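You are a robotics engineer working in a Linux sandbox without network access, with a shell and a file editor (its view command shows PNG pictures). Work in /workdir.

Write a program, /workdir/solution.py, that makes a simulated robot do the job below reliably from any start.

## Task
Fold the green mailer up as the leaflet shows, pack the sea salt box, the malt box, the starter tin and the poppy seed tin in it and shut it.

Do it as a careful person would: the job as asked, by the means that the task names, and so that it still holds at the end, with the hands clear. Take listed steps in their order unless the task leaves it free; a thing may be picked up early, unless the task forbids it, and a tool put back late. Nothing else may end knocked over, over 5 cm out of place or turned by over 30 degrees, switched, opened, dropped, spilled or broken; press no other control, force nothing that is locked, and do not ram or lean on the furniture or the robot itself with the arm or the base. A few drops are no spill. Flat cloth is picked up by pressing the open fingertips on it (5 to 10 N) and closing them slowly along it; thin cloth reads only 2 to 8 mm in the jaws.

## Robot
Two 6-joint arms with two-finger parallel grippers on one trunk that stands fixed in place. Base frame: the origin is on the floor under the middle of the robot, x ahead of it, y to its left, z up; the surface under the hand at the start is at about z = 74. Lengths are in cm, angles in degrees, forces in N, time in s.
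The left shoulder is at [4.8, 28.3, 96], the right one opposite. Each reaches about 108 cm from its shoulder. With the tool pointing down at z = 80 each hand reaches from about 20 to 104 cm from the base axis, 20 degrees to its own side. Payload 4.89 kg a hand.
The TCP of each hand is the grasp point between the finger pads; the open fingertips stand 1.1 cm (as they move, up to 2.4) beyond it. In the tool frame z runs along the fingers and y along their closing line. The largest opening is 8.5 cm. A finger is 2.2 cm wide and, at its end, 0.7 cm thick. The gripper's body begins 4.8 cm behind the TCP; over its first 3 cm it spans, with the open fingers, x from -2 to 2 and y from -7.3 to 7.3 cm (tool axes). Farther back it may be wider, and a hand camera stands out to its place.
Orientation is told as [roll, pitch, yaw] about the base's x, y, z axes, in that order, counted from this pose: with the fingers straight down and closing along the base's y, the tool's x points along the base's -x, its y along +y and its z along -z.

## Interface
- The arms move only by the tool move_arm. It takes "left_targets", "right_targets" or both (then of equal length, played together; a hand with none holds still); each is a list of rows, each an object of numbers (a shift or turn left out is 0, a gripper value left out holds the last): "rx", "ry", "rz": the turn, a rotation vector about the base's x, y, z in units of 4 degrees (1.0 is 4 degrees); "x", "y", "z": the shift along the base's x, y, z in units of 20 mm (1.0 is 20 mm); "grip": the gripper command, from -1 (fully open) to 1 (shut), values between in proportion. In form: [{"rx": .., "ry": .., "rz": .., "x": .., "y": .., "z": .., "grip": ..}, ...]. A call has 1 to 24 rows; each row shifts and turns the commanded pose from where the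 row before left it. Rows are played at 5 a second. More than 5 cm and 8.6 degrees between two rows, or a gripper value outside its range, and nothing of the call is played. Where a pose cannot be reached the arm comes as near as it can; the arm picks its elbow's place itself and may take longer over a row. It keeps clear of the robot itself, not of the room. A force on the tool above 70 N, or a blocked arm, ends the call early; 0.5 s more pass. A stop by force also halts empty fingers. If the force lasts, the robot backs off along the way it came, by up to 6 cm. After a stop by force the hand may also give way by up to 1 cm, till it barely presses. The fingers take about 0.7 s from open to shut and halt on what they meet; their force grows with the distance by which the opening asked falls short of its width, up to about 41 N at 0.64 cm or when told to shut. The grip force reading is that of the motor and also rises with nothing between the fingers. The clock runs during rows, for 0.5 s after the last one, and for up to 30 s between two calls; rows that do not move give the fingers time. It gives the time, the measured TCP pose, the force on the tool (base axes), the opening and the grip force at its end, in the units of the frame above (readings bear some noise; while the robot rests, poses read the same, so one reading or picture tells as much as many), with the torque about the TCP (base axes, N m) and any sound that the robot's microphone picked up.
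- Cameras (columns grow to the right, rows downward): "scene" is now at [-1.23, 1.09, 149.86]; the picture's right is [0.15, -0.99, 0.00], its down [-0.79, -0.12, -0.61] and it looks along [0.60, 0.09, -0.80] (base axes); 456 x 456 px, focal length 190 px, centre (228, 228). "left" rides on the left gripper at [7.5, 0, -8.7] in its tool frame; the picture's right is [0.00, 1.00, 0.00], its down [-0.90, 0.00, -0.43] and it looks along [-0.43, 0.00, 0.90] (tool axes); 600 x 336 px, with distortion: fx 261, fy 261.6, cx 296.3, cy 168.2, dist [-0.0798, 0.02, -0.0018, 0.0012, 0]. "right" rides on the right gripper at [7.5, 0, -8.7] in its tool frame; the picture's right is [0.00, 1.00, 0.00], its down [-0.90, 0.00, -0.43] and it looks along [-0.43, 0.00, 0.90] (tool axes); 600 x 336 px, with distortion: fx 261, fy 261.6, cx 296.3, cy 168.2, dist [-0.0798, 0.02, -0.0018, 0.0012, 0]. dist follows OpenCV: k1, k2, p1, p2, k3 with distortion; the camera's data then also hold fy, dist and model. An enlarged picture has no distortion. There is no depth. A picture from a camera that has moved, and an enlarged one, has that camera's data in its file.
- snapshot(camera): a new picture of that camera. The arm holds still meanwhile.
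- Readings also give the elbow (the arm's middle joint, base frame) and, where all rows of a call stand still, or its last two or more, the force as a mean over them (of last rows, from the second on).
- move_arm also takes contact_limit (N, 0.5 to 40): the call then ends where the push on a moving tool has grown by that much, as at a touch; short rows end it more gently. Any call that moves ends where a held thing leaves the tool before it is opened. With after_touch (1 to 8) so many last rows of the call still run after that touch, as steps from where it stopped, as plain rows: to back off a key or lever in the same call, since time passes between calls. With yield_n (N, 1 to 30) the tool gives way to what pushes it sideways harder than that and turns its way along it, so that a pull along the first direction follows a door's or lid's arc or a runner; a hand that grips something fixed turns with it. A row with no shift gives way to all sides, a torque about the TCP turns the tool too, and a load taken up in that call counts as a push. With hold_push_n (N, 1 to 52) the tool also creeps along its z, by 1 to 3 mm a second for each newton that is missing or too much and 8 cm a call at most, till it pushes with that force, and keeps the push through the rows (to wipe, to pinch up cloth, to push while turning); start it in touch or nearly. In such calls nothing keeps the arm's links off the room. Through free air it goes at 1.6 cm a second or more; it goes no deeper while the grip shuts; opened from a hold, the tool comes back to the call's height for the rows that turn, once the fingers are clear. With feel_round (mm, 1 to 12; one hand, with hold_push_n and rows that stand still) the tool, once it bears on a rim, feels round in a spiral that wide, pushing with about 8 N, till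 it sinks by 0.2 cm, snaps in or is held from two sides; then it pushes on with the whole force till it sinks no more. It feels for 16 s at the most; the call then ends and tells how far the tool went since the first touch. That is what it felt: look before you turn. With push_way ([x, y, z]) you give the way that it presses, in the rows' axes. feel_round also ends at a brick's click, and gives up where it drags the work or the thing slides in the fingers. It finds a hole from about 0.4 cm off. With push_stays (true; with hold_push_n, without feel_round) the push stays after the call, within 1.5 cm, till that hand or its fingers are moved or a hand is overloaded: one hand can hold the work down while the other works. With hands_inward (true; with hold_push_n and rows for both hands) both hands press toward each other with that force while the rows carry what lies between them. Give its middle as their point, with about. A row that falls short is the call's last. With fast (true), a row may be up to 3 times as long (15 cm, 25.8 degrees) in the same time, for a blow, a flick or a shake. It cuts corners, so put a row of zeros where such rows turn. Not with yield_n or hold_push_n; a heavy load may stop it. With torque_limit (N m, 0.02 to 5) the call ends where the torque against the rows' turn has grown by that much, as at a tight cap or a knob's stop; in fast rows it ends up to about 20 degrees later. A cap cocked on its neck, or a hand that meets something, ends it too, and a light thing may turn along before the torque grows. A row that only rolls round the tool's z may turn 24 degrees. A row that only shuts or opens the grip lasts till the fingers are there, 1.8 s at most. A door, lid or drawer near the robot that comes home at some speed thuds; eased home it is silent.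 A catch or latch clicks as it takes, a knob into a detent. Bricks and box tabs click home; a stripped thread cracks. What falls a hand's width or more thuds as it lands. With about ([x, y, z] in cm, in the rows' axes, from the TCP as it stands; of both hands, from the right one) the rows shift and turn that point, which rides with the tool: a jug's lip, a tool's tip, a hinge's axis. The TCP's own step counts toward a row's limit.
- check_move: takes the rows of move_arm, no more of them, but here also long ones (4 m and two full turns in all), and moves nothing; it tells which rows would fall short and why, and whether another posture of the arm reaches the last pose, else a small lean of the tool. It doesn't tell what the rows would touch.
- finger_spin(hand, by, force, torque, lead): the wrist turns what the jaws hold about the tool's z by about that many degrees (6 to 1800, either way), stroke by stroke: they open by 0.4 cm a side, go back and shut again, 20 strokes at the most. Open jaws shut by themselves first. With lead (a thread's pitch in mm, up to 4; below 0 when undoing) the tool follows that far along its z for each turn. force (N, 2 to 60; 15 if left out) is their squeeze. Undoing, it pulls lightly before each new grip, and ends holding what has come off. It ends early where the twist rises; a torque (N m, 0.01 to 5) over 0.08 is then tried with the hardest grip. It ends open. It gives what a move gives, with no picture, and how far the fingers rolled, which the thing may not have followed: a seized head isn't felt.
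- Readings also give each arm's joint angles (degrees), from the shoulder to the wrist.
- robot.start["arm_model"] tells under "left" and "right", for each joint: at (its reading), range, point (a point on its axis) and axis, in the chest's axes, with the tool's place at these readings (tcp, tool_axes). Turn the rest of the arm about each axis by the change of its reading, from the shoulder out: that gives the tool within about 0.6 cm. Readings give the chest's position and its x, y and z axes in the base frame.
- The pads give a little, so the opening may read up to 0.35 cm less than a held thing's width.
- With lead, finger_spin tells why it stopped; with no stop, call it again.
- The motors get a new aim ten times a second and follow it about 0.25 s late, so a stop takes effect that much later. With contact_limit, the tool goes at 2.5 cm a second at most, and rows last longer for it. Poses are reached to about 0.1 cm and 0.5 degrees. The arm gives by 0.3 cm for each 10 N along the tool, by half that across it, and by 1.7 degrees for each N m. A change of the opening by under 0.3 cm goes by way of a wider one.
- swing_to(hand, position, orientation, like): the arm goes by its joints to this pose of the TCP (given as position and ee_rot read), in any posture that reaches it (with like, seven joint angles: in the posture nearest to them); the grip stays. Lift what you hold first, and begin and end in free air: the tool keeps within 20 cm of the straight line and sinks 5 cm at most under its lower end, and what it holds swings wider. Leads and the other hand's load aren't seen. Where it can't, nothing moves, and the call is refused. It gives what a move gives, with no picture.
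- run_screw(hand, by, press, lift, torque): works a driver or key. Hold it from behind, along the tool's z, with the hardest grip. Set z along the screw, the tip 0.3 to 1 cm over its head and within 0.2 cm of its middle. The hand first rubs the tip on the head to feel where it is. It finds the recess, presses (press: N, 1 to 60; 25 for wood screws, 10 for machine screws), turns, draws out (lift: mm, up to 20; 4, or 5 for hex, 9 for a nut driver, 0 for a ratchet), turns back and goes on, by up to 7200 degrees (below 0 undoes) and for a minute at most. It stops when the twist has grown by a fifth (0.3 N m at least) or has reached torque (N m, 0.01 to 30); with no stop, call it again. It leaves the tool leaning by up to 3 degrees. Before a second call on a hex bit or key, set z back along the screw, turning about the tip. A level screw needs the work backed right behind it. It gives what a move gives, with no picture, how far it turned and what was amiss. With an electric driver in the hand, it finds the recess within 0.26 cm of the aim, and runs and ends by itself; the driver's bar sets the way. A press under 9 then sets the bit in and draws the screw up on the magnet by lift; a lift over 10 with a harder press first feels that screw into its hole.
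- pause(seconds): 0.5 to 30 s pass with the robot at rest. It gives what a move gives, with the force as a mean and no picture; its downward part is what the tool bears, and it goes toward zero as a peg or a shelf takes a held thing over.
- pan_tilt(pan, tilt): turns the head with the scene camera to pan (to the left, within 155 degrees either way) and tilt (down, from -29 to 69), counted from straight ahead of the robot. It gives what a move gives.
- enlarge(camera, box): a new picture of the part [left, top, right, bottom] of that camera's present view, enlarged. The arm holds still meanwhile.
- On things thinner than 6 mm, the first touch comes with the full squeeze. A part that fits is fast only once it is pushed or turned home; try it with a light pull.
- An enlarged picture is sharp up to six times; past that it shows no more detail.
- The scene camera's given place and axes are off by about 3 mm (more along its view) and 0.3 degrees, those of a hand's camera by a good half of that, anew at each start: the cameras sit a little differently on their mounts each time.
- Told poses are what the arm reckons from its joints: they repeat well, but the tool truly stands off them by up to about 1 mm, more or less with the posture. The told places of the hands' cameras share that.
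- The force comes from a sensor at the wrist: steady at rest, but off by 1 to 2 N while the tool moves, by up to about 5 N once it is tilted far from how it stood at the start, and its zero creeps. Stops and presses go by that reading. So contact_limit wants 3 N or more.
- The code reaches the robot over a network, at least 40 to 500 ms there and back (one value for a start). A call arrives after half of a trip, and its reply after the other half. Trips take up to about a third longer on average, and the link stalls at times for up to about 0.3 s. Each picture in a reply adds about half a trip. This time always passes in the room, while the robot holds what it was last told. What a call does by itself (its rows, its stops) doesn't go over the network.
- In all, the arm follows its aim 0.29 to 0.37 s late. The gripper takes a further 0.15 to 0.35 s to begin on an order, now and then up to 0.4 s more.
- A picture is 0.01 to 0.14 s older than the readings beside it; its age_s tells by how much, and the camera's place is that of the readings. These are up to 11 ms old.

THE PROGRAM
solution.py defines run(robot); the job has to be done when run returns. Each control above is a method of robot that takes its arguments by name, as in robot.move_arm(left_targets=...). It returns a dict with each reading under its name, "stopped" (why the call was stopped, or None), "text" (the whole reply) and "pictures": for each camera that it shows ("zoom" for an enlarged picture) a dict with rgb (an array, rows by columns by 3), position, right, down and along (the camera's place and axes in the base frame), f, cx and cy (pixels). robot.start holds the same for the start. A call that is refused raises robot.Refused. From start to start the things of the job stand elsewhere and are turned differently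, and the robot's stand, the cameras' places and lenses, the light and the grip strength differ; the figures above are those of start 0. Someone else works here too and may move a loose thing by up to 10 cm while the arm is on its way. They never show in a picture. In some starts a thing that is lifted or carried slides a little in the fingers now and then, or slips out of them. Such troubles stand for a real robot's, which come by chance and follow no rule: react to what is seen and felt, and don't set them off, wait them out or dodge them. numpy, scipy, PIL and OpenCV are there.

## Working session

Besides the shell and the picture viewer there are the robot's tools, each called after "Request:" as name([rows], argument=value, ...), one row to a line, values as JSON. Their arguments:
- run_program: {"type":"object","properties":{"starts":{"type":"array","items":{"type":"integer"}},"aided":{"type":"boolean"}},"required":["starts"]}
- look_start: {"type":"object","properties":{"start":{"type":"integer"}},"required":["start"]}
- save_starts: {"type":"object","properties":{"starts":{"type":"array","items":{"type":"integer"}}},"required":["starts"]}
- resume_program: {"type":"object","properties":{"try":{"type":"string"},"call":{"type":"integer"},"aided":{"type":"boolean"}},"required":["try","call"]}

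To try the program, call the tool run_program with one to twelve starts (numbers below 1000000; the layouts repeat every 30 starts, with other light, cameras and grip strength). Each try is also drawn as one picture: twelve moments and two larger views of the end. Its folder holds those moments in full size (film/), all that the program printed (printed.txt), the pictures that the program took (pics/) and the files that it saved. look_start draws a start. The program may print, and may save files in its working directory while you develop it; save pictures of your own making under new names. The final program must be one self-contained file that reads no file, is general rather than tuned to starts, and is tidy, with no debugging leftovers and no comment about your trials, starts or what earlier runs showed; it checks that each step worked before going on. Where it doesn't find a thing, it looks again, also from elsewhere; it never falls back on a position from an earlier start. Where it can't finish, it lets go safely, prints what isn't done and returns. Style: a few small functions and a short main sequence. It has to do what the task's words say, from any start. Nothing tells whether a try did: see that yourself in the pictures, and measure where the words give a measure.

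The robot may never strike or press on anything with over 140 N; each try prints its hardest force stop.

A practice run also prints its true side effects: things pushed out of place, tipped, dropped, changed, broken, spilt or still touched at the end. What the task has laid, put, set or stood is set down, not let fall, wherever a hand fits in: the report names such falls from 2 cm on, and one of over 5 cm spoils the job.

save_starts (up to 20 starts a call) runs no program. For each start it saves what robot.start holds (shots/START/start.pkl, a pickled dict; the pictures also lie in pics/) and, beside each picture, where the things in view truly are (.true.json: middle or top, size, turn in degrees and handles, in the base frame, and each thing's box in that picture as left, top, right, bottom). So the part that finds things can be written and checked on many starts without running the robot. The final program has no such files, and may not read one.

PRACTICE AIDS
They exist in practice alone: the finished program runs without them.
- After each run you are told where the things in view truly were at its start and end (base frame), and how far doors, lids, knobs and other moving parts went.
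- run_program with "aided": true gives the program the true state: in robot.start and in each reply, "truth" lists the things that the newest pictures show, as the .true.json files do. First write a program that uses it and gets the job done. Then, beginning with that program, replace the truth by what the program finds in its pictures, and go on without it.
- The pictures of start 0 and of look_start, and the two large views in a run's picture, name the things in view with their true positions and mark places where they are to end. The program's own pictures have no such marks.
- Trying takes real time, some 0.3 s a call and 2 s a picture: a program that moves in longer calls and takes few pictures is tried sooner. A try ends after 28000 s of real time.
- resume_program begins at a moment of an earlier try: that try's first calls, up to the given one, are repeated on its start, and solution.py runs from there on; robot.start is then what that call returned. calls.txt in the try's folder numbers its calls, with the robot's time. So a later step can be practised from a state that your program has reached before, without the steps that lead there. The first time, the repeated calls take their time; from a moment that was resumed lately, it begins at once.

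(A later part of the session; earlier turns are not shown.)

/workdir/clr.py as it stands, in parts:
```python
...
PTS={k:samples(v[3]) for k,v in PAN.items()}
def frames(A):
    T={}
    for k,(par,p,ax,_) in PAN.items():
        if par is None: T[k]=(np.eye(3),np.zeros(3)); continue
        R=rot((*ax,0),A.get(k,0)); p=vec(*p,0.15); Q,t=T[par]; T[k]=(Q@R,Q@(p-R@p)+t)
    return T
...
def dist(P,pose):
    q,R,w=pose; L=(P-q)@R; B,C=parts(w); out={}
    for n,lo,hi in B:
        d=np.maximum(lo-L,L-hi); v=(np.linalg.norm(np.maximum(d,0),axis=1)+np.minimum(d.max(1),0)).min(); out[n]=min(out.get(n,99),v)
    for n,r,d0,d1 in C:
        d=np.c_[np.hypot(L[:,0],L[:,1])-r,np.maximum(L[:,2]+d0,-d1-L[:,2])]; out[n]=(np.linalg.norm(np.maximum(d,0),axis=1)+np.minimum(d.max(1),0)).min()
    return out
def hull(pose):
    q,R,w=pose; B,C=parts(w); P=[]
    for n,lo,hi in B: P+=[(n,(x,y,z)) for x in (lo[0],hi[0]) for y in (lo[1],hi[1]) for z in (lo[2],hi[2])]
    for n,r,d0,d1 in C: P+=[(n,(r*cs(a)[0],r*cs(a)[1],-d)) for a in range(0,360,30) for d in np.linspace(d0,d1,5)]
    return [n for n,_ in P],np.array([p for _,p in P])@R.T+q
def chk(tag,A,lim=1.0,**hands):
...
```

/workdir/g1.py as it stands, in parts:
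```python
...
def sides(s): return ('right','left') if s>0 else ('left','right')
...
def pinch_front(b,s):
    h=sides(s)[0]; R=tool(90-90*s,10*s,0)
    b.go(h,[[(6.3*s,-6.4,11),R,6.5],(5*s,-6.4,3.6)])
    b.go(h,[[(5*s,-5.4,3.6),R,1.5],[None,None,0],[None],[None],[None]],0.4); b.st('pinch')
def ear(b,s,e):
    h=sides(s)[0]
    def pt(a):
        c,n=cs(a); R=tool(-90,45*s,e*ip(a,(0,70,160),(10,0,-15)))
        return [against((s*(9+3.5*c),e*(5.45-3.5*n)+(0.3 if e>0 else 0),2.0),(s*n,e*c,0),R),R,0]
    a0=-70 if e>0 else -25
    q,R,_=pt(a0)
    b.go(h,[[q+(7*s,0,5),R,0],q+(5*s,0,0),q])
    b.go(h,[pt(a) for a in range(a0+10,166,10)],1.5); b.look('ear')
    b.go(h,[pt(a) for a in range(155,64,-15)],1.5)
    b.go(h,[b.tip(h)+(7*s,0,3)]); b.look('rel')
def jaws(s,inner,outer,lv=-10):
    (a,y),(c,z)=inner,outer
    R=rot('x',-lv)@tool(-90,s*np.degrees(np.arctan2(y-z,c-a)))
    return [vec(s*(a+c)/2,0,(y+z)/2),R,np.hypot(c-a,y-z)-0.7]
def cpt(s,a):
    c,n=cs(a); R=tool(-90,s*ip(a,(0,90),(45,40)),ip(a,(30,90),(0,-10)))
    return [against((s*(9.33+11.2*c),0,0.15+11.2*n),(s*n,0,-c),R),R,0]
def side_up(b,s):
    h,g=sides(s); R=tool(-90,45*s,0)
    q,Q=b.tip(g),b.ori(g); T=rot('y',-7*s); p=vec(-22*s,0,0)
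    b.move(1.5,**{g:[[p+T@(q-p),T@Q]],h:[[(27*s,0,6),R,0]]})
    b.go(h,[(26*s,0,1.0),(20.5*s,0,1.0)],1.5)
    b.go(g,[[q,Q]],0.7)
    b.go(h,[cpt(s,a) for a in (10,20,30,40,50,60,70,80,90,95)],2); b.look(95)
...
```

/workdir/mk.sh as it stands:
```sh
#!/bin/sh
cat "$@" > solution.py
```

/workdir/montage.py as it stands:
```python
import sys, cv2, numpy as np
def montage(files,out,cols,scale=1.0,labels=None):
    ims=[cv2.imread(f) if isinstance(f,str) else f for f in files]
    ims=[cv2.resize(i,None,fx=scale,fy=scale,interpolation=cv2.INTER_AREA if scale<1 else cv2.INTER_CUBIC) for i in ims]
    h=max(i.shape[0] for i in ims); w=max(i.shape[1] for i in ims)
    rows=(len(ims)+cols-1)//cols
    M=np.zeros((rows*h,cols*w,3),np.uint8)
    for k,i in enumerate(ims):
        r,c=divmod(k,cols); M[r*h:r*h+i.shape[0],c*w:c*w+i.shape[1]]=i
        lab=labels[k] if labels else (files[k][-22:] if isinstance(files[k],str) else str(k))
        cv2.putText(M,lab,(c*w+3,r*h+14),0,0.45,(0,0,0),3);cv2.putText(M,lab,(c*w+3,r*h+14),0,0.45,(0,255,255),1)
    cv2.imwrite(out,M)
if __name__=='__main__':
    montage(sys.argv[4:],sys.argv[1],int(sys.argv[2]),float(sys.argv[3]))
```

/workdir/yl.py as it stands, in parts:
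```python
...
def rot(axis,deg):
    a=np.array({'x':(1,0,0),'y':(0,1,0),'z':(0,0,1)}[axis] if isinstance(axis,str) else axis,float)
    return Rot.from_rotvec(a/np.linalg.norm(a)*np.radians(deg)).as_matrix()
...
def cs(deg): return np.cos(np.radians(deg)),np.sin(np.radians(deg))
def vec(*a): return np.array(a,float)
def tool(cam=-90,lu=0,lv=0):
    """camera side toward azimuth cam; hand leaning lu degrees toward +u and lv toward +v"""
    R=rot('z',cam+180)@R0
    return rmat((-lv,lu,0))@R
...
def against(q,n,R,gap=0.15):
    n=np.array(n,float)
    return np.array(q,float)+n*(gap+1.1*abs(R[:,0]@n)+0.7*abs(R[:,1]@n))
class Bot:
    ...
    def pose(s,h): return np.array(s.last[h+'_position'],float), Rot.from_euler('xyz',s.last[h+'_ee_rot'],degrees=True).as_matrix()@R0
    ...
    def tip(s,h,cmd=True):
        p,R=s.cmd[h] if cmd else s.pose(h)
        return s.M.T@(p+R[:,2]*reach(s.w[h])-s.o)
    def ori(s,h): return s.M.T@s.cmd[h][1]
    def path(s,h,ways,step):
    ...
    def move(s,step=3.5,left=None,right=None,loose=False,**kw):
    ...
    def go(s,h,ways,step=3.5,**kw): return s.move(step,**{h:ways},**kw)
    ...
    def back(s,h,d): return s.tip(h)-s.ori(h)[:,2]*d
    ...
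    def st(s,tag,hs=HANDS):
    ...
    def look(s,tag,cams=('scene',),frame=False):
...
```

Request:
resume_program(try="runs/034_start13", call=59, aided=true)

```text
start 13: the program ran to its end; ended at 202 s after 53 calls; force stops 0; side effects: kit box front is still touched; picture: runs/036_start13/film.png
truly, at the start (base frame, cm): green mailer middle [73.3, -0.8, 74.1], turned -92.0 degrees; sea salt box middle [98.5, 17.3, 74.9], turned -87.0 degrees; green mailer inside top [73.7, -0.8, 74.3], turned -92.0 degrees; malt box middle [95.3, -21.2, 74.9], turned -102.0 degrees; starter tin middle [73.9, 34.3, 74.9], turned 20.0 degrees; poppy seed tin middle [79.3, -27.0, 74.9], turned -51.0 degrees; green mailer right inner wall middle [72.7, -19.9, 74.1], turned to 0.0 degrees (shut 90.0, open 0.0); green mailer right wall top middle [72.8, -16.6, 74.1], turned to 0.0 degrees (shut 90.0, open 0.0); green mailer right front ear middle [64.6, -11.9, 74.1], turned to -0.0 degrees (shut 90.0, open 0.0); green mailer right outer wall middle [72.9, -13.2, 74.1], turned to -0.0 degrees (shut 90.0, open 0.0); green mailer right back ear middle [81.2, -12.5, 74.1], turned to 0.0 degrees (shut 90.0, open 0.0); green mailer left front ear middle [65.3, 10.8, 74.1], turned to -0.0 degrees (shut 90.0, open 0.0); green mailer front wall middle [64.8, -0.6, 74.1], turned to 0.0 degrees (shut 90.0, open 0.0); green mailer left wall top middle [73.7, 14.9, 74.1], turned to 0.0 degrees (shut 90.0, open 0.0); green mailer left inner wall middle [73.8, 18.3, 74.1], turned to 0.0 degrees (shut 90.0, open 0.0); green mailer left outer wall middle [73.6, 11.6, 74.1], turned to -0.0 degrees (shut 90.0, open 0.0)
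truly, at the end (base frame, cm): green mailer middle [73.1, 0.3, 74.2], turned -88.0 degrees; green mailer inside top [73.5, 0.3, 74.3], turned -88.0 degrees; poppy seed tin middle [79.3, -27.0, 74.9], turned -51.0 degrees; green mailer left inner wall middle [72.8, 8.9, 77.4], turned to 102.5 degrees (shut 90.0, open 0.0); green mailer left outer wall middle [72.7, 9.6, 77.2], turned to 89.7 degrees (shut 90.0, open 0.0); green mailer left wall top middle [72.7, 9.3, 80.3], turned to 76.7 degrees (shut 90.0, open 0.0); green mailer left front ear middle [69.7, 9.2, 77.1], turned to 89.5 degrees (shut 90.0, open 0.0); green mailer front wall middle [67.6, 0.1, 77.2], turned to 89.4 degrees (shut 90.0, open 0.0); green mailer right front ear middle [68.1, -11.3, 77.1], turned to -0.0 degrees (shut 90.0, open 0.0); green mailer left back ear middle [80.5, 10.8, 76.8], turned to -59.8 degrees (shut 90.0, open 0.0); green mailer right outer wall middle [73.5, -12.1, 74.2], turned to 0.7 degrees (shut 90.0, open 0.0); green mailer back wall middle [78.8, 0.5, 77.2], turned to 82.8 degrees (shut 90.0, open 0.0); green mailer right wall top middle [73.6, -15.5, 74.2], turned to 1.2 degrees (shut 90.0, open 0.0); green mailer lid middle [80.0, 0.6, 85.4], turned to -0.8 degrees (shut 90.0, open 0.0); green mailer right back ear middle [80.6, -10.4, 76.9], turned to -35.8 degrees (shut 90.0, open 0.0); green mailer right inner wall middle [73.8, -18.8, 74.4], turned to 1.3 degrees (shut 90.0, open 0.0)
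truly, parts that move: green mailer right inner wall turns from 90 (shut) to 0 (open) degrees: 0 at the start, 0 to 1.3 on the way, 1.3 at the end; green mailer right wall top turns from 90 (shut) to 0 (open) degrees: 0 at the start, -0.1 to 1.9 on the way, 1.2 at the end; green mailer right front ear turns from 90 (shut) to 0 (open) degrees: -0 at the start, -0 to 0.2 on the way, -0 at the end; green mailer right outer wall turns from 90 (shut) to 0 (open) degrees: -0 at the start, -0 to 2.6 on the way, 0.7 at the end; green mailer right back ear turns from 90 (shut) to 0 (open) degrees: 0 at the start, -36.7 to 0 on the way, -35.8 at the end; green mailer left front ear turns from 90 (shut) to 0 (open) degrees: -0 at the start, -0 to 164.2 on the way, 89.5 at the end; green mailer front wall turns from 90 (shut) to 0 (open) degrees: 0 at the start, 0 to 105.2 on the way, 89.4 at the end; green mailer left wall top turns from 90 (shut) to 0 (open) degrees: 0 at the start, -0.6 to 99.2 on the way, 76.7 at the end
  LOOK 112: [0.  0.3 0.1] yaw -86.0 tilt 0  BW=95 FW=105 LBE=-37
pinch t=131.2 | l: [-3.93 0.91 0.72] F[0.1 -1.0 16.5] w0.0 | r: [4.96 -5.27 3.71] F[-0.0 1.8 -0.7] w0.3
  LOOK shift: [73.0, 0.3, 74.1] yaw -88.0 tilt 0  BW=91 FW=90 RBE=-37
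  LOOK ear: [0.1 0.2 0.2] yaw -89.0 tilt 0  BW=88 FW=90 LBE=-47 LLW=11
  LOOK rel: [0.  0.1 0.2] yaw -88.0 tilt 0  BW=88 FW=90 LBE=-47 LLW=12
  LOOK ear: [0.1 0.1 0.2] yaw -88.0 tilt 0  BW=88 FW=90 LBE=-47 LFE=164 LLW=12
  LOOK rel: [0.  0.  0.2] yaw -88.0 tilt 0  BW=88 FW=90 LFE=86
  LOOK 95: [0.  0.1 0.2] yaw -88.0 tilt 0  BW=82 FW=89 LBE=-50 LFE=89 LIW=7 LLW=9 LOW=87 LWT=8
60 t=179.2 | l: [-7.75 0.05 7.46] F[-2.1 -0.2 0.4] w5.5 | r: [4.83 -5.39 3.70] F[1.6 -0.5 1.7] w0.3
  LOOK 60: [0.  0.1 0.2] yaw -88.0 tilt 0  BW=82 FW=90 LBE=-57 LFE=90 LIW=13 LLW=9 LOW=90 LWT=43
90 t=181.5 | l: [-7.16 0.06 5.61] F[-0.6 -0.6 1.2] w5.5 | r: [4.81 -5.39 3.70] F[0.7 -0.7 2.0] w0.3
  LOOK 90: [0.  0.1 0.2] yaw -88.0 tilt 0  BW=82 FW=90 LBE=-57 LFE=90 LIW=12 LLW=9 LOW=90 LWT=77
120 t=183.8 | l: [-7.23 0.04 3.74] F[0.2 0.3 1.8] w4.9 | r: [4.78 -5.40 3.71] F[-0.0 -1.1 2.7] w0.3
  LOOK 120: [0.  0.1 0.1] yaw -88.0 tilt 0  BW=83 FW=89 LBE=-57 LFE=89 LIW=21 LLW=9 LOW=88 LWT=99
150 t=186.7 | l: [-7.95 -0.01 2.21] F[1.7 0.1 0.6] w3.3 | r: [4.76 -5.39 3.71] F[-0.9 -1.1 2.0] w0.3
  LOOK 150: [0.  0.  0.2] yaw -88.0 tilt 0  BW=83 FW=89 LBE=-58 LFE=89 LIW=53 LLW=9 LOW=89 LWT=98
170 t=189.3 | l: [-8.54 0.01 2.24] F[3.5 -0.2 5.7] w2.1 | r: [4.65 -5.40 3.69] F[-4.7 -0.6 1.2] w0.3
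  LOOK 170: [-0.1  0.1  0.1] yaw -88.0 tilt 0  BW=83 FW=89 LBE=-60 LFE=89 LIW=78 LLW=9 LOW=89 LWT=87
180 t=191.8 | l: [-8.97 0.02 2.30] F[2.3 -1.8 7.5] w1.2 | r: [4.65 -5.40 3.69] F[-4.3 -0.0 1.3] w0.3
  LOOK 180: [-0.1  0.1  0.1] yaw -88.0 tilt 0  BW=83 FW=89 LBE=-61 LFE=90 LIW=107 LLW=9 LOW=90 LWT=70
shut t=194.4 | l: [-9.04 0.03 2.32] F[1.0 -0.4 6.9] w0.9 | r: [4.69 -5.39 3.69] F[-3.2 -0.3 0.9] w0.3
  LOOK shut: [-0.1  0.1  0.1] yaw -88.0 tilt 0  BW=83 FW=89 LBE=-61 LFE=90 LIW=110 LLW=9 LOW=90 LWT=70
down t=197.8 | l: [-9.03 0.03 2.31] F[-0.4 -5.5 24.9] w0.9 ERR[-0.03 0.03 1.21] | r: [4.69 -5.39 3.69] F[-3.6 0.8 -0.1] w0.3
  LOOK down: [-0.1  0.1  0.1] yaw -88.0 tilt 0  BW=83 FW=89 LBE=-61 LFE=90 LIW=110 LLW=9 LOW=90 LWT=70
open t=201.3 | l: [-9.05 0.08 1.93] F[0.1 -0.1 0.4] w3.0 | r: [4.79 -5.37 3.69] F[1.1 -1.5 2.3] w0.3
  LOOK open: [0.  0.1 0.2] yaw -88.0 tilt 0  BW=83 FW=89 LBE=-60 LFE=90 LIW=102 LLW=9 LOW=90 LWT=77
```

```bash
cd /workdir; ls runs/036_start13/pics | grep png | tr '\n' ' '; P=runs/036_start13/pics; python montage.py v/m.png 3 1.0 $(ls $P/*zoom.png | sed -n '3p;4p;$p') $P/*left.png; tail -5 runs/036_start13/calls.txt
```

```text
081_zoom.png 090_scene.png 091_zoom.png 101_zoom.png 105_zoom.png 108_zoom.png 112_zoom.png 116_zoom.png 122_zoom.png 125_zoom.png 127_zoom.png 130_zoom.png 132_zoom.png 134_zoom.png 136_zoom.png 139_zoom.png 140_left.png 142_zoom.png 144_zoom.png 108 195.1 s snapshot
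109 197.8 s move_arm
110 198.1 s enlarge
111 201.3 s move_arm
112 201.6 s enlarge
```

View /workdir/v/m.png

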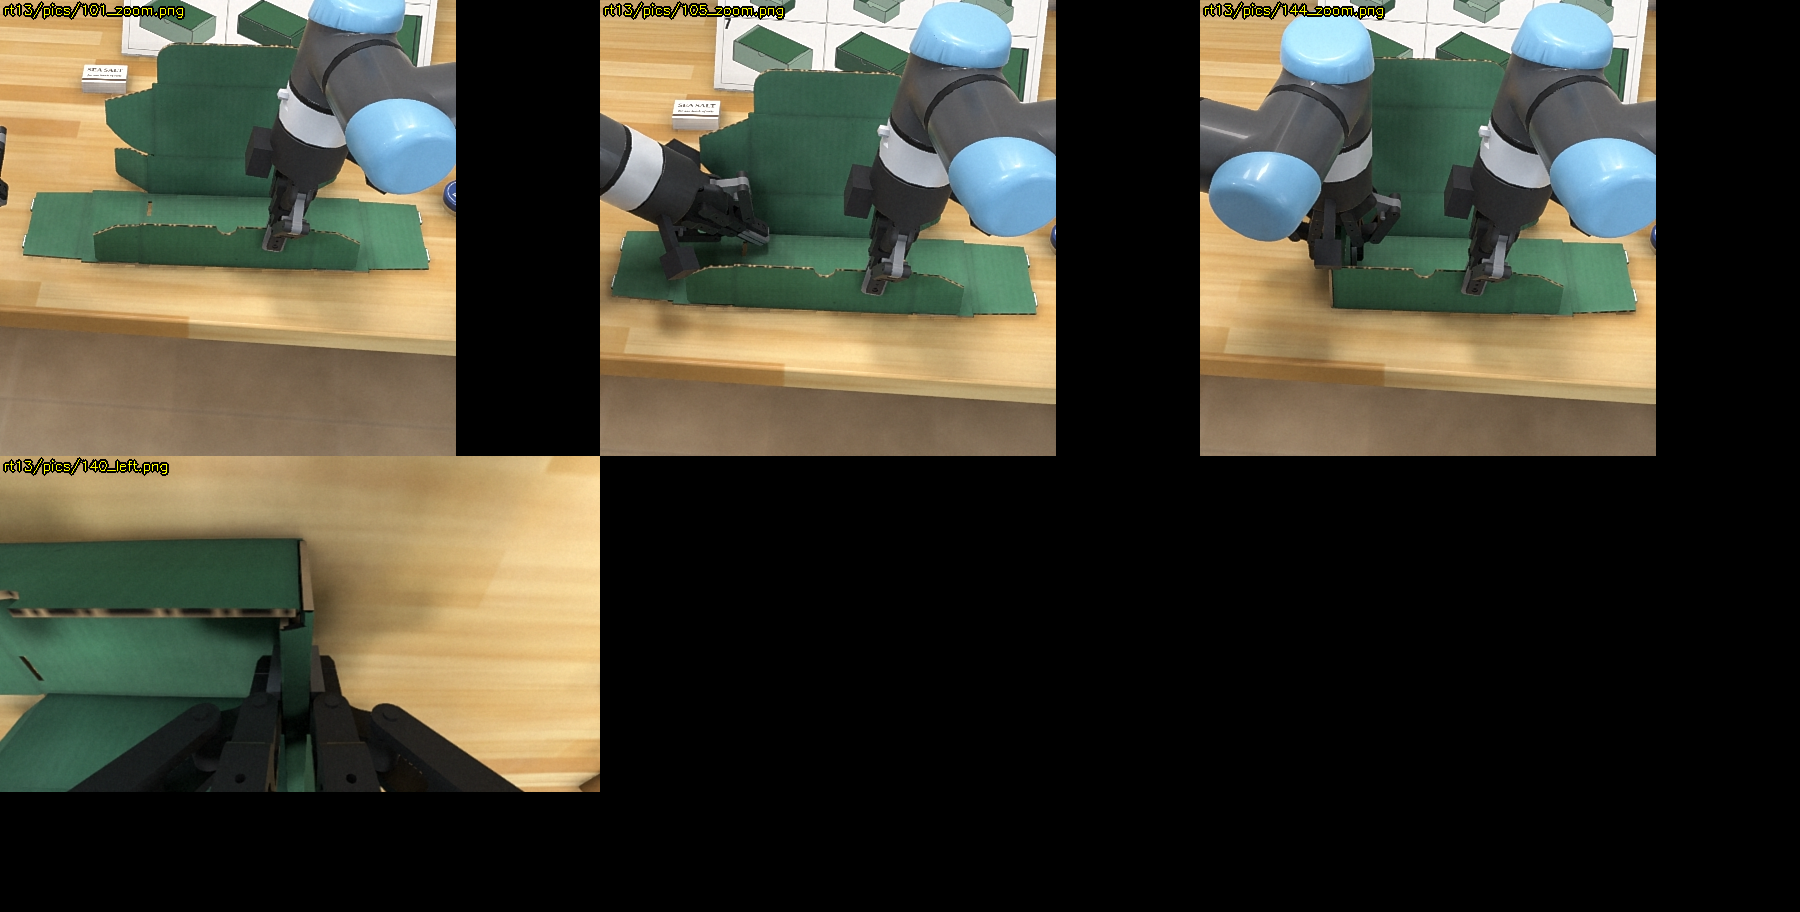

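```bash
cd /workdir; cat > main.py <<'E'
def run(robot):
    b=Bot(robot); b.o=vec(73.0,0.3,74); b.M=rot('z',-88); b.w['left']=3; b.w['right']=0; b.things={'x':1}
    print(robot.start['text'][:900])
    b.go('left',[[None,None,6],[None]]); b.look('wide')
    b.go('left',[b.back('left',7),[None,None,0],(-8.9,-0.5,7.5)]); b.look('up')
    b.go('left',[(-8.9,-0.5,5.5)],0.2,contact_limit=12); b.st('top'); b.look('top')
    b.go('left',[(-8.9,-0.5,8.5)]); b.st('off'); b.look('off',('scene','left'))
E
sh mk.sh yl.py g1.py main.py
```

```text
(no output)
```

Request:
resume_program(try="runs/036_start13", call=111, aided=true)

```text
start 13: the program ran to its end; ended at 212 s after 10 calls; force stops 0; side effects: kit box front is still touched; picture: runs/037_start13/film.png
truly, at the start (base frame, cm): green mailer middle [73.3, -0.8, 74.1], turned -92.0 degrees; sea salt box middle [98.5, 17.3, 74.9], turned -87.0 degrees; green mailer inside top [73.7, -0.8, 74.3], turned -92.0 degrees; malt box middle [95.3, -21.2, 74.9], turned -102.0 degrees; starter tin middle [73.9, 34.3, 74.9], turned 20.0 degrees; poppy seed tin middle [79.3, -27.0, 74.9], turned -51.0 degrees; green mailer right inner wall middle [72.7, -19.9, 74.1], turned to 0.0 degrees (shut 90.0, open 0.0); green mailer right wall top middle [72.8, -16.6, 74.1], turned to 0.0 degrees (shut 90.0, open 0.0); green mailer right front ear middle [64.6, -11.9, 74.1], turned to -0.0 degrees (shut 90.0, open 0.0); green mailer right outer wall middle [72.9, -13.2, 74.1], turned to -0.0 degrees (shut 90.0, open 0.0); green mailer right back ear middle [81.2, -12.5, 74.1], turned to 0.0 degrees (shut 90.0, open 0.0); green mailer left front ear middle [65.3, 10.8, 74.1], turned to -0.0 degrees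 (shut 90.0, open 0.0); green mailer front wall middle [64.8, -0.6, 74.1], turned to 0.0 degrees (shut 90.0, open 0.0); green mailer left wall top middle [73.7, 14.9, 74.1], turned to 0.0 degrees (shut 90.0, open 0.0); green mailer left inner wall middle [73.8, 18.3, 74.1], turned to 0.0 degrees (shut 90.0, open 0.0); green mailer left outer wall middle [73.6, 11.6, 74.1], turned to -0.0 degrees (shut 90.0, open 0.0)
truly, at the end (base frame, cm): green mailer middle [73.1, 0.3, 74.2], turned -88.0 degrees; green mailer inside top [73.5, 0.3, 74.3], turned -88.0 degrees; starter tin middle [73.9, 34.3, 74.9], turned 20.0 degrees; poppy seed tin middle [79.3, -27.0, 74.9], turned -51.0 degrees; green mailer left wall top middle [72.7, 9.3, 80.3], turned to 80.7 degrees (shut 90.0, open 0.0); green mailer front wall middle [67.6, 0.1, 77.2], turned to 89.4 degrees (shut 90.0, open 0.0); green mailer right front ear middle [68.1, -11.3, 77.1], turned to -0.0 degrees (shut 90.0, open 0.0); green mailer left inner wall middle [72.8, 8.9, 77.4], turned to 98.5 degrees (shut 90.0, open 0.0); green mailer left outer wall middle [72.7, 9.7, 77.2], turned to 89.6 degrees (shut 90.0, open 0.0); green mailer left lid wing middle [79.2, 10.9, 85.5], turned to 9.3 degrees (shut 90.0, open 0.0); green mailer left front ear middle [69.7, 9.2, 77.1], turned to 89.5 degrees (shut 90.0, open 0.0); green mailer right outer wall middle [73.5, -12.1, 74.2], turned to 0.7 degrees (shut 90.0, open 0.0); green mailer lid middle [80.0, 0.6, 85.4], turned to -0.8 degrees (shut 90.0, open 0.0); green mailer back wall middle [78.9, 0.5, 77.2], turned to 82.8 degrees (shut 90.0, open 0.0); green mailer right wall top middle [73.6, -15.5, 74.2], turned to 1.2 degrees (shut 90.0, open 0.0); green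 mailer right back ear middle [80.6, -10.4, 76.9], turned to -35.8 degrees (shut 90.0, open 0.0)
truly, parts that move: green mailer right inner wall turns from 90 (shut) to 0 (open) degrees: 0 at the start, 0 to 0.1 on the way, 0.1 at the end; green mailer right wall top turns from 90 (shut) to 0 (open) degrees: 0 at the start, 0 to 1.2 on the way, 1.2 at the end; green mailer right front ear turns from 90 (shut) to 0 (open) degrees: -0 at the start, -0 to 0.2 on the way, -0 at the end; green mailer right outer wall turns from 90 (shut) to 0 (open) degrees: -0 at the start, -0 to 2.6 on the way, 0.7 at the end; green mailer right back ear turns from 90 (shut) to 0 (open) degrees: 0 at the start, -36.7 to 0 on the way, -35.8 at the end; green mailer left front ear turns from 90 (shut) to 0 (open) degrees: -0 at the start, -0 to 164.2 on the way, 89.5 at the end; green mailer front wall turns from 90 (shut) to 0 (open) degrees: 0 at the start, 0 to 105.2 on the way, 89.4 at the end; green mailer left wall top turns from 90 (shut) to 0 (open) degrees: 0 at the start, -0.6 to 99.2 on the way, 80.7 at the end
clock: 201.3
left_position: [72.36, 9.33, 78.26]
left_ee_rot: [0.2, -9.8, 2.0]
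left_wrist_force: [-0.1, -0.1, 0.4]
left_mean force: [-0.17, -0.23, 0.18]
left_moment: [0.02, 0.0, 0.02]
left_width: 3.0
left_gripper_force: 0.1
left_joint angles: [16.9, 44.5, 0.0, 86.7, 140.4, 93.4, 18.7]
left_elbow: [34.3, 32.72, 126.32]
right_position: [67.8, -5.12, 80.02]
right_ee_rot: [-0.3, -10.4, 92.1]
right_wrist_force: [-1.5, -1.2, 2.3]
right_mean force: [-0.84, -0.63, 1.58]
right_moment: [0.17, -0.2, -0.07]
right_width: 0.29
right_gripper_force: 34.1
right_joint angles: [16.7, 41.3, 0.0, 87.6, 131.9, 80.0, -75.2]
right_elbow: [32.7, -33.3, 127.9]
left joints allow a turn about the tool's z of: [190.0, -150.0]
chest position: [-0.02, 0.0, 96.0]
chest axes: [[1.0, 0.0, 0.0001], [0.0, 1.0, 0.0], [-0.0001, 0.0, 1.0]]
head pan, tilt: [4.2, 40.9]
  LOOK wide: [0.  0.1 0.2] yaw -88.0 tilt 0  BW=83 FW=89 LBE=-60 LFE=90 LIW=102 LLW=9 LOW=90 LWT=77
  LOOK up: [0.  0.1 0.2] yaw -88.0 tilt 0  BW=83 FW=89 LBE=-60 LFE=90 LIW=102 LLW=9 LOW=90 LWT=77
top t=209.3 | l: [-8.85 -0.53 6.77] F[0.2 0.2 1.7] w0.0 | r: [4.81 -5.38 3.67] F[0.3 -0.3 -0.9] w0.3 | heard: click, click
  LOOK top: [0.  0.1 0.2] yaw -88.0 tilt 0  BW=83 FW=89 LBE=-60 LFE=90 LIW=98 LLW=9 LOW=90 LWT=81
off t=210.9 | l: [-8.94 -0.49 8.41] F[0.1 -0.4 -0.2] w0.0 | r: [4.80 -5.37 3.68] F[-0.1 -1.4 -1.3] w0.3
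  LOOK off: [0.  0.1 0.2] yaw -88.0 tilt 0  BW=83 FW=89 LBE=-60 LFE=90 LIW=98 LLW=9 LOW=90 LWT=81
```

```bash
cd /workdir; cat > v/t2.py <<'E'
import sys; sys.path.insert(0,'/workdir')
from clr import *
ip=np.interp
s=-1;e=1
def pt(a):
    c,n=cs(a); R=tool(-90,45*s,e*ip(a,(0,70,160),(10,0,-15)))
    return [against((s*(9+3.5*c),e*(5.45-3.5*n)+(0.3 if e>0 else 0),2.0),(s*n,e*c,0),R),R,0]
A={'BW':91,'LBE':-37,'RBE':-37,'FW':90}
q,R,_=pt(-70)
for d in ((-7,0,5),(-6,0,2.5),(-5,0,0),(-3,0,0),(-1.5,0,0),(0,0,0)): chk(str(d),A,0.8,l=(q+d,R))
for a in range(-60,166,20): chk(str(a),dict(A,LBE=max(a,-37)),0.8,l=pt(a))
E
python v/t2.py; grep -n "" runs/036_start13/calls.txt | sed -n '60,90p' | awk '{printf "%s ",$0} END {print ""}'
```

```text
(-7, 0, 5) | 
(-6, 0, 2.5) | 
(-5, 0, 0) | l.pad-~LBE 0.6
(-3, 0, 0) | l.pad+~LBE -0.2
(-1.5, 0, 0) | l.fing+~LBE 0.0, l.link-~LBE 0.4
(0, 0, 0) | l.fing+~LBE 0.4, l.link+~LBE -0.2
-60 | l.fing+~LBE 0.2, l.link+~LBE -0.1
-40 | l.fing+~LBE -0.3, l.link-~LBE 0.4
-20 | l.fing+~LBE 0.1, l.link-~LBE 0.7
0 | l.pad+~LBE 0.4
20 | l.pad-~LBE 0.4, l.link-~LLW 0.7
40 | l.pad-~LBE 0.3, l.link-~LLW 0.4
60 | l.pad-~LBE 0.2, l.link-~LLW -0.2
80 | l.pad-~LBE 0.1
100 | l.pad-~LBE -0.0
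120 | l.fing-~LBE -0.1
140 | l.fing-~LBE -0.1, l.block~LLW -0.1
160 | l.pad+~BW 0.7, l.pad-~LBE -0.2, l.link-~LBE 0.7, l.block~LLW -0.6
60:60 104.4 s move_arm 61:61 105.8 s move_arm 62:62 110.7 s move_arm 63:63 112.8 s move_arm 64:64 114.7 s move_arm 65:65 119.0 s move_arm 66:66 119.3 s snapshot 67:67 119.8 s enlarge 68:68 122.2 s move_arm 69:69 124.2 s move_arm 70:70 128.3 s move_arm 71:71 131.2 s move_arm 72:72 132.5 s move_arm 73:73 135.2 s move_arm 74:74 137.2 s move_arm 75:75 137.5 s enlarge 76:76 140.6 s move_arm 77:77 146.1 s move_arm 78:78 146.4 s enlarge 79:79 149.7 s move_arm 80:80 151.2 s move_arm 81:81 151.5 s enlarge 82:82 155.0 s move_arm 83:83 159.8 s move_arm 84:84 160.0 s enlarge 85:85 162.5 s move_arm 86:86 164.0 s move_arm 87:87 164.3 s enlarge 88:88 166.8 s move_arm 89:89 169.3 s move_arm 90:90 171.0 s move_arm 
```

```bash
cd /workdir; cat >> clr.py <<'E'
def clear(A,pose,skip=(),other=None):
    """least clearance (and its name) of a hand pose; pads/fingers may touch the panels in skip"""
    T=frames(A); best=(99,''); pose=(np.array(pose[0],float),pose[1],pose[2] if len(pose)>2 and pose[2] else 0)
    for k,(R,t) in T.items():
        P=(PTS[k]@R.T+t)
        for n,v in dist(P,pose).items():
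            if k in skip and n[:3] in('pad','fin'): continue
            best=min(best,(v-0.15,n+'~'+k))
    n,P=hull(pose); best=min(best,min((p[2],m+'~table') for m,p in zip(n,P) if m[:3] not in('pad','fin')))
    if other is not None:
        d=dist(hull(other)[1],pose); m=min(d,key=d.get); best=min(best,(d[m]-1,'hand'))
    return best
E
cat > v/t2.py <<'E'
import sys; sys.path.insert(0,'/workdir')
from clr import *
import itertools
s=-1;e=1
A={'BW':94,'LBE':-37,'RBE':-37,'FW':90}
hold=(vec(5,-5.4,3.6),tool(0,10,0),0.3)
for a in (-40,0,30,60,90,120,145,165):
    res=[]
    for cam,lu,lv in itertools.product((-90,-60,-30,0,-120),(40,50,60),(10,0,-10,-20,-30)):
        c,n=cs(a); R=tool(cam,lu*s,lv); q=against((s*(9+3.7*c),(5.25-3.7*n),2.2),(s*n,e*c,0),R)
        v,m=clear(dict(A,LBE=a),(q,R),('LBE',),hold); res.append((round(v,1),cam,lu,lv,m))
    res.sort(reverse=True); print(a,res[:4]); print('    ',[r for r in res if r[1]==-90][:3])
E
time python v/t2.py | sed 's/np.float64//g'
```

```text
-40 [((1.2), 0, 60, -20, 'link-~LBE'), ((1.1), -30, 60, 10, 'link-~LBE'), ((1.1), -30, 60, -10, 'link-~LBE'), ((1.1), -30, 50, -20, 'link-~LBE')]
     [((0.8), -90, 60, 10, 'link+~table'), ((0.8), -90, 60, 0, 'link-~LBE'), ((0.8), -90, 60, -10, 'link+~table')]
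0 [((1.5), -60, 50, 10, 'link+~LBE'), ((1.4), -60, 40, 10, 'link+~LBE'), ((1.4), -90, 50, 10, 'link-~LBE'), ((1.2), 0, 40, 10, 'link+~LBE')]
     [((1.4), -90, 50, 10, 'link-~LBE'), ((1.2), -90, 50, 0, 'link-~LBE'), ((1.2), -90, 40, 10, 'link-~LLW')]
30 [((1.3), -90, 50, 0, 'fing+~LOW'), ((1.2), -90, 50, 10, 'fing+~LOW'), ((1.2), -90, 50, -10, 'fing+~LOW'), ((1.1), 0, 50, 0, 'pad+~LOW')]
     [((1.3), -90, 50, 0, 'fing+~LOW'), ((1.2), -90, 50, 10, 'fing+~LOW'), ((1.2), -90, 50, -10, 'fing+~LOW')]
60 [((1.3), -90, 40, -10, 'pad+~LOW'), ((1.2), -60, 40, -30, 'fing+~LOW'), ((1.2), -90, 50, -10, 'fing+~LOW'), ((1.2), -120, 40, 0, 'pad+~LOW')]
     [((1.3), -90, 40, -10, 'pad+~LOW'), ((1.2), -90, 50, -10, 'fing+~LOW'), ((1.1), -90, 40, -20, 'pad+~LOW')]
90 [((1.4), -60, 40, -20, 'pad+~LOW'), ((1.3), -90, 40, -10, 'pad+~LOW'), ((1.2), -60, 40, -30, 'fing+~LOW'), ((1.2), -90, 50, -10, 'fing+~LOW')]
     [((1.3), -90, 40, -10, 'pad+~LOW'), ((1.2), -90, 50, -10, 'fing+~LOW'), ((1.1), -90, 40, -20, 'pad+~LOW')]
120 [((1.2), -60, 40, -20, 'link+~LFE'), ((1.2), -90, 50, -10, 'fing+~base'), ((1.1), -60, 50, -20, 'fing+~base'), ((1.1), -90, 40, -20, 'pad+~base')]
     [((1.2), -90, 50, -10, 'fing+~base'), ((1.1), -90, 40, -20, 'pad+~base'), ((1.0), -90, 50, -20, 'fing+~base')]
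145 [((1.0), -90, 50, -20, 'fing+~base'), ((1.0), -90, 40, -30, 'pad+~base'), ((0.9), -60, 50, -20, 'link-~LLW'), ((0.9), -60, 40, -20, 'link-~LLW')]
     [((1.0), -90, 50, -20, 'fing+~base'), ((1.0), -90, 40, -30, 'pad+~base'), ((0.9), -90, 40, -20, 'block~LLW')]
165 [((0.8), -60, 50, -30, 'pad-~BW'), ((0.7), -90, 40, -30, 'pad+~BW'), ((0.6), -90, 50, -30, 'cam~LFE'), ((0.5), -60, 40, -30, 'link+~LFE')]
     [((0.7), -90, 40, -30, 'pad+~BW'), ((0.6), -90, 50, -30, 'cam~LFE'), ((0.5), -90, 60, -10, 'cam~LFE')]
real	0m41.357s
user	0m41.486s
sys	0m0.056s
```

```bash
cd /workdir; cat > v/t2.py <<'E'
import sys; sys.path.insert(0,'/workdir')
from clr import *
ip=np.interp
s=-1
hold=(vec(5,-5.4,3.6),tool(0,10,0),0.3)
def pt(a,e):
    c,n=cs(a)
    R=tool(-90,s*ip(a,(130,165),(50,43)),ip(a,(0,60,110,165),(10,-10,-12,-28))) if e>0 else tool(-90,45*s,-ip(a,(0,70,160),(10,0,-15)))
    return [against((s*(9+3.7*c),e*(5.4-3.7*n),2.1),(s*n,e*c,0),R),R,0]
for fe in (0,86):
  A={'BW':94,'LBE':-37,'RBE':-37,'FW':90,'LFE':fe}
  print(fe,[(a,*[(round(v,1),m) for v,m in [clear(dict(A,LBE=a),pt(a,1),('LBE',),hold)]]) for a in (-40,-20,0,20,40,60,80,100,120,140,155,165)])
for be in (-37,86):
  A={'BW':94,'LBE':be,'RBE':-37,'FW':90}
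  print(be,[(a,*[(round(v,1),m) for v,m in [clear(dict(A,LFE=a),pt(a,-1),('LFE',),hold)]]) for a in (0,20,40,60,80,100,120,140,155,165)])
A={'BW':94,'LBE':-42,'RBE':-37,'FW':90}
q,R,_=pt(-40,1)
for d in ((-5,3,5),(-1,2.5,0),(0,1.5,0),(0,0,0)): chk(str(d),A,1.5,l=(q+d,R))
E
time python v/t2.py | sed 's/np.float64//g'
```

```text
0 [(-40, ((0.6), 'link-~LBE')), (-20, ((0.9), 'link-~LBE')), (0, ((1.4), 'fing+~LOW')), (20, ((1.2), 'fing+~LOW')), (40, ((1.2), 'fing+~LOW')), (60, ((1.1), 'fing+~LOW')), (80, ((1.1), 'fing+~LOW')), (100, ((1.0), 'fing+~LOW')), (120, ((1.0), 'fing+~base')), (140, ((0.9), 'fing+~base')), (155, ((0.7), 'cam~LFE')), (165, ((0.5), 'cam~LFE'))]
86 [(-40, ((0.6), 'link-~LBE')), (-20, ((0.9), 'link-~LBE')), (0, ((1.4), 'fing+~LOW')), (20, ((1.2), 'fing+~LOW')), (40, ((1.2), 'fing+~LOW')), (60, ((1.1), 'fing+~LOW')), (80, ((1.1), 'fing+~LOW')), (100, ((0.4), 'fing-~LFE')), (120, ((0.1), 'fing-~LFE')), (140, ((-0.4), 'link-~LFE')), (155, ((-0.2), 'link+~LFE')), (165, ((-0.0), 'link+~LFE'))]
-37 [(0, ((1.2), 'link-~LFE')), (20, ((1.3), 'pad+~LOW')), (40, ((1.2), 'pad+~LOW')), (60, ((1.3), 'pad+~LOW')), (80, ((1.3), 'pad+~LOW')), (100, ((1.2), 'pad+~LOW')), (120, ((0.7), 'block~LLW')), (140, ((-0.1), 'block~LLW')), (155, ((-0.4), 'block~LLW')), (165, ((-0.3), 'block~LLW'))]
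86 [(0, ((1.2), 'link-~LFE')), (20, ((1.3), 'pad+~LOW')), (40, ((1.2), 'pad+~LOW')), (60, ((1.3), 'pad+~LOW')), (80, ((1.0), 'fing-~LBE')), (100, ((0.3), 'fing-~LBE')), (120, ((0.2), 'fing-~LBE')), (140, ((-0.1), 'block~LLW')), (155, ((-0.4), 'block~LLW')), (165, ((-0.3), 'block~LLW'))]
(-5, 3, 5) | 
(-1, 2.5, 0) | l.pad+~LBE 1.4, l.link+ z=2.3
(0, 1.5, 0) | l.fing+~LBE 0.5, l.link-~LBE 1.2, l.link+ z=2.3
(0, 0, 0) | l.fing+~LBE -0.7, l.link-~LBE 0.7, l.link+ z=2.3
real	0m4.913s
user	0m4.242s
sys	0m0.062s
```

```bash
cd /workdir; cat > v/t2.py <<'E'
import sys; sys.path.insert(0,'/workdir')
from clr import *
import itertools
ip=np.interp
s=-1
hold=(vec(5,-5.4,3.6),tool(0,10,0),0.3)
for a in (110,140,165):
  res=[]
  for cam,lu,lv in itertools.product((-90,-70,-110),(30,40,50),(10,5,0)):
    c,n=cs(a); R=tool(cam,lu*s,lv); q=against((s*(9+3.4*c),-(5.4-3.4*n),2.1),(s*n,-c,0),R)
    v,m=clear({'BW':94,'LBE':86,'RBE':-37,'FW':90,'LFE':a},(q,R),('LFE',),hold); res.append((round(v,1),cam,lu,lv,m))
  res.sort(reverse=True); print(a,res[:4]); print('    ',[r for r in res if r[1]==-90][:4])
E
time python v/t2.py | sed 's/np.float64//g'
```

```text
110 [((0.7), -90, 50, 0, 'fing-~LBE'), ((0.7), -90, 40, 0, 'fing-~LBE'), ((0.6), -90, 50, 5, 'fing-~LBE'), ((0.6), -90, 30, 0, 'link-~LFE')]
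     [((0.7), -90, 50, 0, 'fing-~LBE'), ((0.7), -90, 40, 0, 'fing-~LBE'), ((0.6), -90, 50, 5, 'fing-~LBE'), ((0.6), -90, 30, 0, 'link-~LFE')]
140 [((0.9), -70, 40, 0, 'link-~LBE'), ((0.9), -90, 50, 0, 'link-~LFE'), ((0.8), -70, 50, 0, 'link-~LBE'), ((0.7), -70, 40, 5, 'link-~LBE')]
     [((0.9), -90, 50, 0, 'link-~LFE'), ((0.7), -90, 50, 5, 'link-~LBE'), ((0.6), -90, 40, 5, 'block~LLW'), ((0.6), -90, 40, 0, 'link-~LFE')]
165 [((0.7), -90, 50, 10, 'link-~LFE'), ((0.6), -70, 50, 10, 'fing+~FW'), ((0.6), -70, 40, 10, 'link+~FW'), ((0.5), -70, 50, 5, 'link+~FW')]
     [((0.7), -90, 50, 10, 'link-~LFE'), ((0.4), -90, 50, 5, 'link-~LFE'), ((0.3), -90, 40, 10, 'block~LLW'), ((0.3), -90, 40, 5, 'link-~LFE')]
real	0m6.207s
user	0m5.961s
sys	0m0.049s
```

```bash
cd /workdir; python - <<'E'
s=open('g1.py').read()
a=s.index('def ear'); b=s.index('def jaws')
s=s[:a]+'''def ear(b,s,e):
    h=sides(s)[0]
    def pt(a):
        c,n=cs(a); r=3.7 if e>0 else 3.4
        R=tool(-90,s*ip(a,(130,165),(50,43)),ip(a,(0,60,110,165),(10,-10,-12,-28))) if e>0 else tool(-90,50*s,ip(a,(0,70,130,165),(-10,0,0,8)))
        return [against((s*(9+r*c),e*(5.4-r*n),2.1),(s*n,e*c,0),R),R,0]
    a0=-40 if e>0 else -10
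    q,R,_=pt(a0)
    b.go(h,[[q+(6*s,3*e,5),R,0],q+(2*s,2.5*e,0),q+(0,1.5*e,0)])
    b.go(h,[pt(a) for a in range(a0,161,10)]+[pt(165)],1.5); b.look('ear')
    b.go(h,[pt(a) for a in range(155,64,-15)],1.5)
    b.go(h,[b.tip(h)+(7*s,0,3)]); b.look('rel')
'''+s[b:]
a=s.index('def side_up')
s=s[:a]+'''def side_up(b,s,pivot=22,tilt=7):
    h,g=sides(s); R=tool(-90,45*s,0)
    q,Q=b.tip(g),b.ori(g); T=rot('y',-tilt*s); p=vec(-pivot*s,0,0)
    b.move(1.5,**{g:[[p+T@(q-p),T@Q]],h:[[(27*s,0,6),R,0]]})
    b.go(h,[(26*s,0,1.0),(20.5*s,0,1.0)],1.5)
    b.go(g,[[q,Q]],0.7)
    b.go(h,[cpt(s,a) for a in (10,20,30,40,50,60,70,80,90,95)],2); b.look(95)
def roll(b,s):
    h,g=sides(s)
    for tag,i,o in ((30,(7.3,11.15),(11.3,7.8)),(60,(5.3,9.55),(10.0,5.5)),(90,(4.3,7.05),(9.85,4.2)),(120,(4.5,4.5),(9.85,2.9)),(150,(5.9,2.45),(9.85,2.1)),(170,(7.4,2.0),(9.85,2.0)),(180,(8.15,2.0),(9.85,2.0))):
        b.go(h,[jaws(s,i,o),[None]],0.6)
        if tag>140: b.look(tag)
    b.go(h,[[None,None,0],[None],[None],[None]]); b.st('shut'); b.look('shut',('scene',h))
    b.go(h,[[None,None,3],[None],[None]],loose=True); b.look('open')
    b.go(h,[b.back(h,7),[None,None,0],(8.9*s,-0.5,7.5)])
    b.go(h,[(8.9*s,-0.5,5.5)],0.2,contact_limit=12); b.st('top'); b.look('top')
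    b.go(h,[(8.9*s,-0.5,8.5)])
def unpinch(b,h):
    b.go(h,[[None,None,3],[None],[None]]); b.go(h,[b.back(h,7)])
def pinch_side(b,s):
    h=sides(s)[0]; R=tool(-90,0,-10)
    b.go(h,[[(9*s,-1,8.5),R,3],(9*s,0,3.5)]); b.go(h,[[None,None,0],[None],[None],[None]])
'''
open('g1.py','w').write(s)
E
cat > main.py <<'E'
def run(robot):
    b=Bot(robot); b.o=vec(73.0,0.3,74); b.M=rot('z',-88); b.w['left']=0; b.w['right']=0; b.things={'x':1}
    ear(b,-1,1); ear(b,-1,-1)
    pinch_front(b,-1); unpinch(b,'right'); b.go('right',[(20,-6,12)]); b.look('swap')
    ear(b,1,1); ear(b,1,-1); side_up(b,1); roll(b,1)
E
sh mk.sh yl.py g1.py main.py
```

```text
(no output)
```

Request:
resume_program(try="runs/036_start13", call=75, aided=true)

```text
start 13: the program ran to its end; ended at 241 s after 55 calls; force stops 0; side effects: kit box front is still touched; picture: runs/038_start13/film.png
truly, at the start (base frame, cm): green mailer middle [73.3, -0.8, 74.1], turned -92.0 degrees; sea salt box middle [98.5, 17.3, 74.9], turned -87.0 degrees; green mailer inside top [73.7, -0.8, 74.3], turned -92.0 degrees; malt box middle [95.3, -21.2, 74.9], turned -102.0 degrees; starter tin middle [73.9, 34.3, 74.9], turned 20.0 degrees; poppy seed tin middle [79.3, -27.0, 74.9], turned -51.0 degrees; green mailer right inner wall middle [72.7, -19.9, 74.1], turned to 0.0 degrees (shut 90.0, open 0.0); green mailer right wall top middle [72.8, -16.6, 74.1], turned to 0.0 degrees (shut 90.0, open 0.0); green mailer right front ear middle [64.6, -11.9, 74.1], turned to -0.0 degrees (shut 90.0, open 0.0); green mailer right outer wall middle [72.9, -13.2, 74.1], turned to -0.0 degrees (shut 90.0, open 0.0); green mailer right back ear middle [81.2, -12.5, 74.1], turned to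 0.0 degrees (shut 90.0, open 0.0); green mailer left front ear middle [65.3, 10.8, 74.1], turned to -0.0 degrees (shut 90.0, open 0.0); green mailer front wall middle [64.8, -0.6, 74.1], turned to 0.0 degrees (shut 90.0, open 0.0); green mailer left wall top middle [73.7, 14.9, 74.1], turned to 0.0 degrees (shut 90.0, open 0.0); green mailer left inner wall middle [73.8, 18.3, 74.1], turned to 0.0 degrees (shut 90.0, open 0.0); green mailer left outer wall middle [73.6, 11.6, 74.1], turned to -0.0 degrees (shut 90.0, open 0.0)
truly, at the end (base frame, cm): green mailer middle [73.2, 0.4, 74.2], turned -88.0 degrees; green mailer inside top [73.6, 0.4, 74.3], turned -88.0 degrees; malt box middle [95.3, -21.2, 74.9], turned -102.0 degrees; starter tin middle [73.9, 34.3, 74.9], turned 20.0 degrees; poppy seed tin middle [79.3, -27.0, 74.9], turned -51.0 degrees; green mailer right wall top middle [73.6, -8.7, 80.3], turned to 81.0 degrees (shut 90.0, open 0.0); green mailer left front ear middle [69.8, 9.4, 77.1], turned to 85.6 degrees (shut 90.0, open 0.0); green mailer front wall middle [67.8, 0.1, 77.2], turned to 89.4 degrees (shut 90.0, open 0.0); green mailer right inner wall middle [73.6, -8.3, 77.4], turned to 98.2 degrees (shut 90.0, open 0.0); green mailer right outer wall middle [73.6, -9.0, 77.2], turned to 89.6 degrees (shut 90.0, open 0.0); green mailer right lid wing middle [80.1, -9.8, 85.5], turned to 0.0 degrees (shut 90.0, open 0.0); green mailer right front ear middle [70.5, -8.8, 77.1], turned to 89.5 degrees (shut 90.0, open 0.0); green mailer left back ear middle [76.1, 9.7, 77.3], turned to 84.0 degrees (shut 90.0, open 0.0); green mailer left outer wall middle [72.7, 12.7, 74.2], turned to 0.5 degrees (shut 90.0, open 0.0); green mailer lid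 middle [79.7, 0.6, 85.4], turned to 0.1 degrees (shut 90.0, open 0.0); green mailer back wall middle [78.9, 0.6, 77.2], turned to 84.4 degrees (shut 90.0, open 0.0)
truly, parts that move: green mailer right inner wall turns from 90 (shut) to 0 (open) degrees: 0 at the start, 0 to 109.6 on the way, 98.2 at the end; green mailer right wall top turns from 90 (shut) to 0 (open) degrees: 0 at the start, -0.2 to 90.4 on the way, 81 at the end; green mailer right front ear turns from 90 (shut) to 0 (open) degrees: -0 at the start, -0 to 165.5 on the way, 89.5 at the end; green mailer right outer wall turns from 90 (shut) to 0 (open) degrees: -0 at the start, -1.6 to 90.4 on the way, 89.6 at the end; green mailer right back ear turns from 90 (shut) to 0 (open) degrees: 0 at the start, -36.7 to 154.6 on the way, 89.5 at the end; green mailer left front ear turns from 90 (shut) to 0 (open) degrees: -0 at the start, -0 to 162.2 on the way, 85.6 at the end; green mailer front wall turns from 90 (shut) to 0 (open) degrees: 0 at the start, 0 to 105.2 on the way, 89.4 at the end; green mailer left wall top turns from 90 (shut) to 0 (open) degrees: 0 at the start, -0.6 to 0 on the way, -0.4 at the end
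  LOOK ear: [0.1 0.1 0.1] yaw -88.0 tilt 0  BW=82 FW=90 LBE=157
  LOOK rel: [0.  0.1 0.2] yaw -88.0 tilt 0  BW=82 FW=90 LBE=84
  LOOK ear: [ 0.1 -0.   0.1] yaw -88.0 tilt 0  BW=82 FW=90 LBE=84 LFE=162
  LOOK rel: [0.  0.  0.2] yaw -88.0 tilt 0  BW=82 FW=90 LBE=84 LFE=86 RBE=-37
pinch t=170.9 | l: [-5.00 -5.36 3.52] F[0.6 -2.4 -0.7] w0.3 | r: [4.83 -5.36 3.70] F[-1.0 0.2 2.0] w0.3
  LOOK swap: [0.  0.1 0.1] yaw -88.0 tilt 0  BW=84 FW=90 LBE=84 LFE=86
  LOOK ear: [-0.1  0.2  0.2] yaw -87.0 tilt 0  BW=82 FW=90 LBE=84 LFE=86 RBE=155
  LOOK rel: [0.  0.1 0.1] yaw -88.0 tilt 0  FW=90 LBE=84 LFE=86 RBE=81
  LOOK ear: [0.  0.1 0.2] yaw -88.0 tilt 0  BW=83 FW=90 LBE=84 LFE=86 RBE=81 RFE=165
  LOOK rel: [0.  0.1 0.2] yaw -88.0 tilt 0  BW=83 FW=90 LBE=84 LFE=86 RFE=88
  LOOK 95: [-0.1  0.2  0.2] yaw -88.0 tilt 0  BW=83 FW=90 LBE=84 LFE=86 RBE=89 RFE=89 RIW=5 ROW=88
  LOOK 150: [0.  0.2 0.2] yaw -88.0 tilt 0  BW=84 FW=90 LBE=84 LFE=86 RFE=90 RIW=60 ROW=90 RWT=90
  LOOK 170: [0.  0.2 0.1] yaw -87.0 tilt 0  BW=84 FW=90 LBE=84 LFE=86 RFE=89 RIW=75 ROW=89 RWT=89
  LOOK 180: [0.1 0.2 0.2] yaw -88.0 tilt 0  BW=84 FW=89 LBE=84 LFE=86 RFE=90 RIW=106 ROW=90 RWT=70
shut t=229.1 | l: [-4.93 -5.28 3.51] F[2.1 0.6 0.5] w0.3 | r: [9.06 -0.02 2.26] F[-1.4 -1.5 7.6] w1.0
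  LOOK shut: [0.  0.2 0.2] yaw -88.0 tilt 0  BW=84 FW=89 LBE=84 LFE=86 RFE=90 RIW=110 ROW=90 RWT=70
  LOOK open: [-0.1  0.2  0.2] yaw -88.0 tilt 0  BW=84 FW=90 LBE=84 LFE=86 RFE=90 RIW=106 ROW=90 RWT=73
top t=239.2 | l: [-4.99 -5.34 3.50] F[-0.0 -0.1 -0.4] w0.3 | r: [8.96 -0.48 6.63] F[-0.3 0.0 1.7] w0.0 | heard: click, click
  LOOK top: [-0.1  0.2  0.2] yaw -88.0 tilt 0  BW=84 FW=90 LBE=84 LFE=86 RFE=90 RIW=98 ROW=90 RWT=81
```

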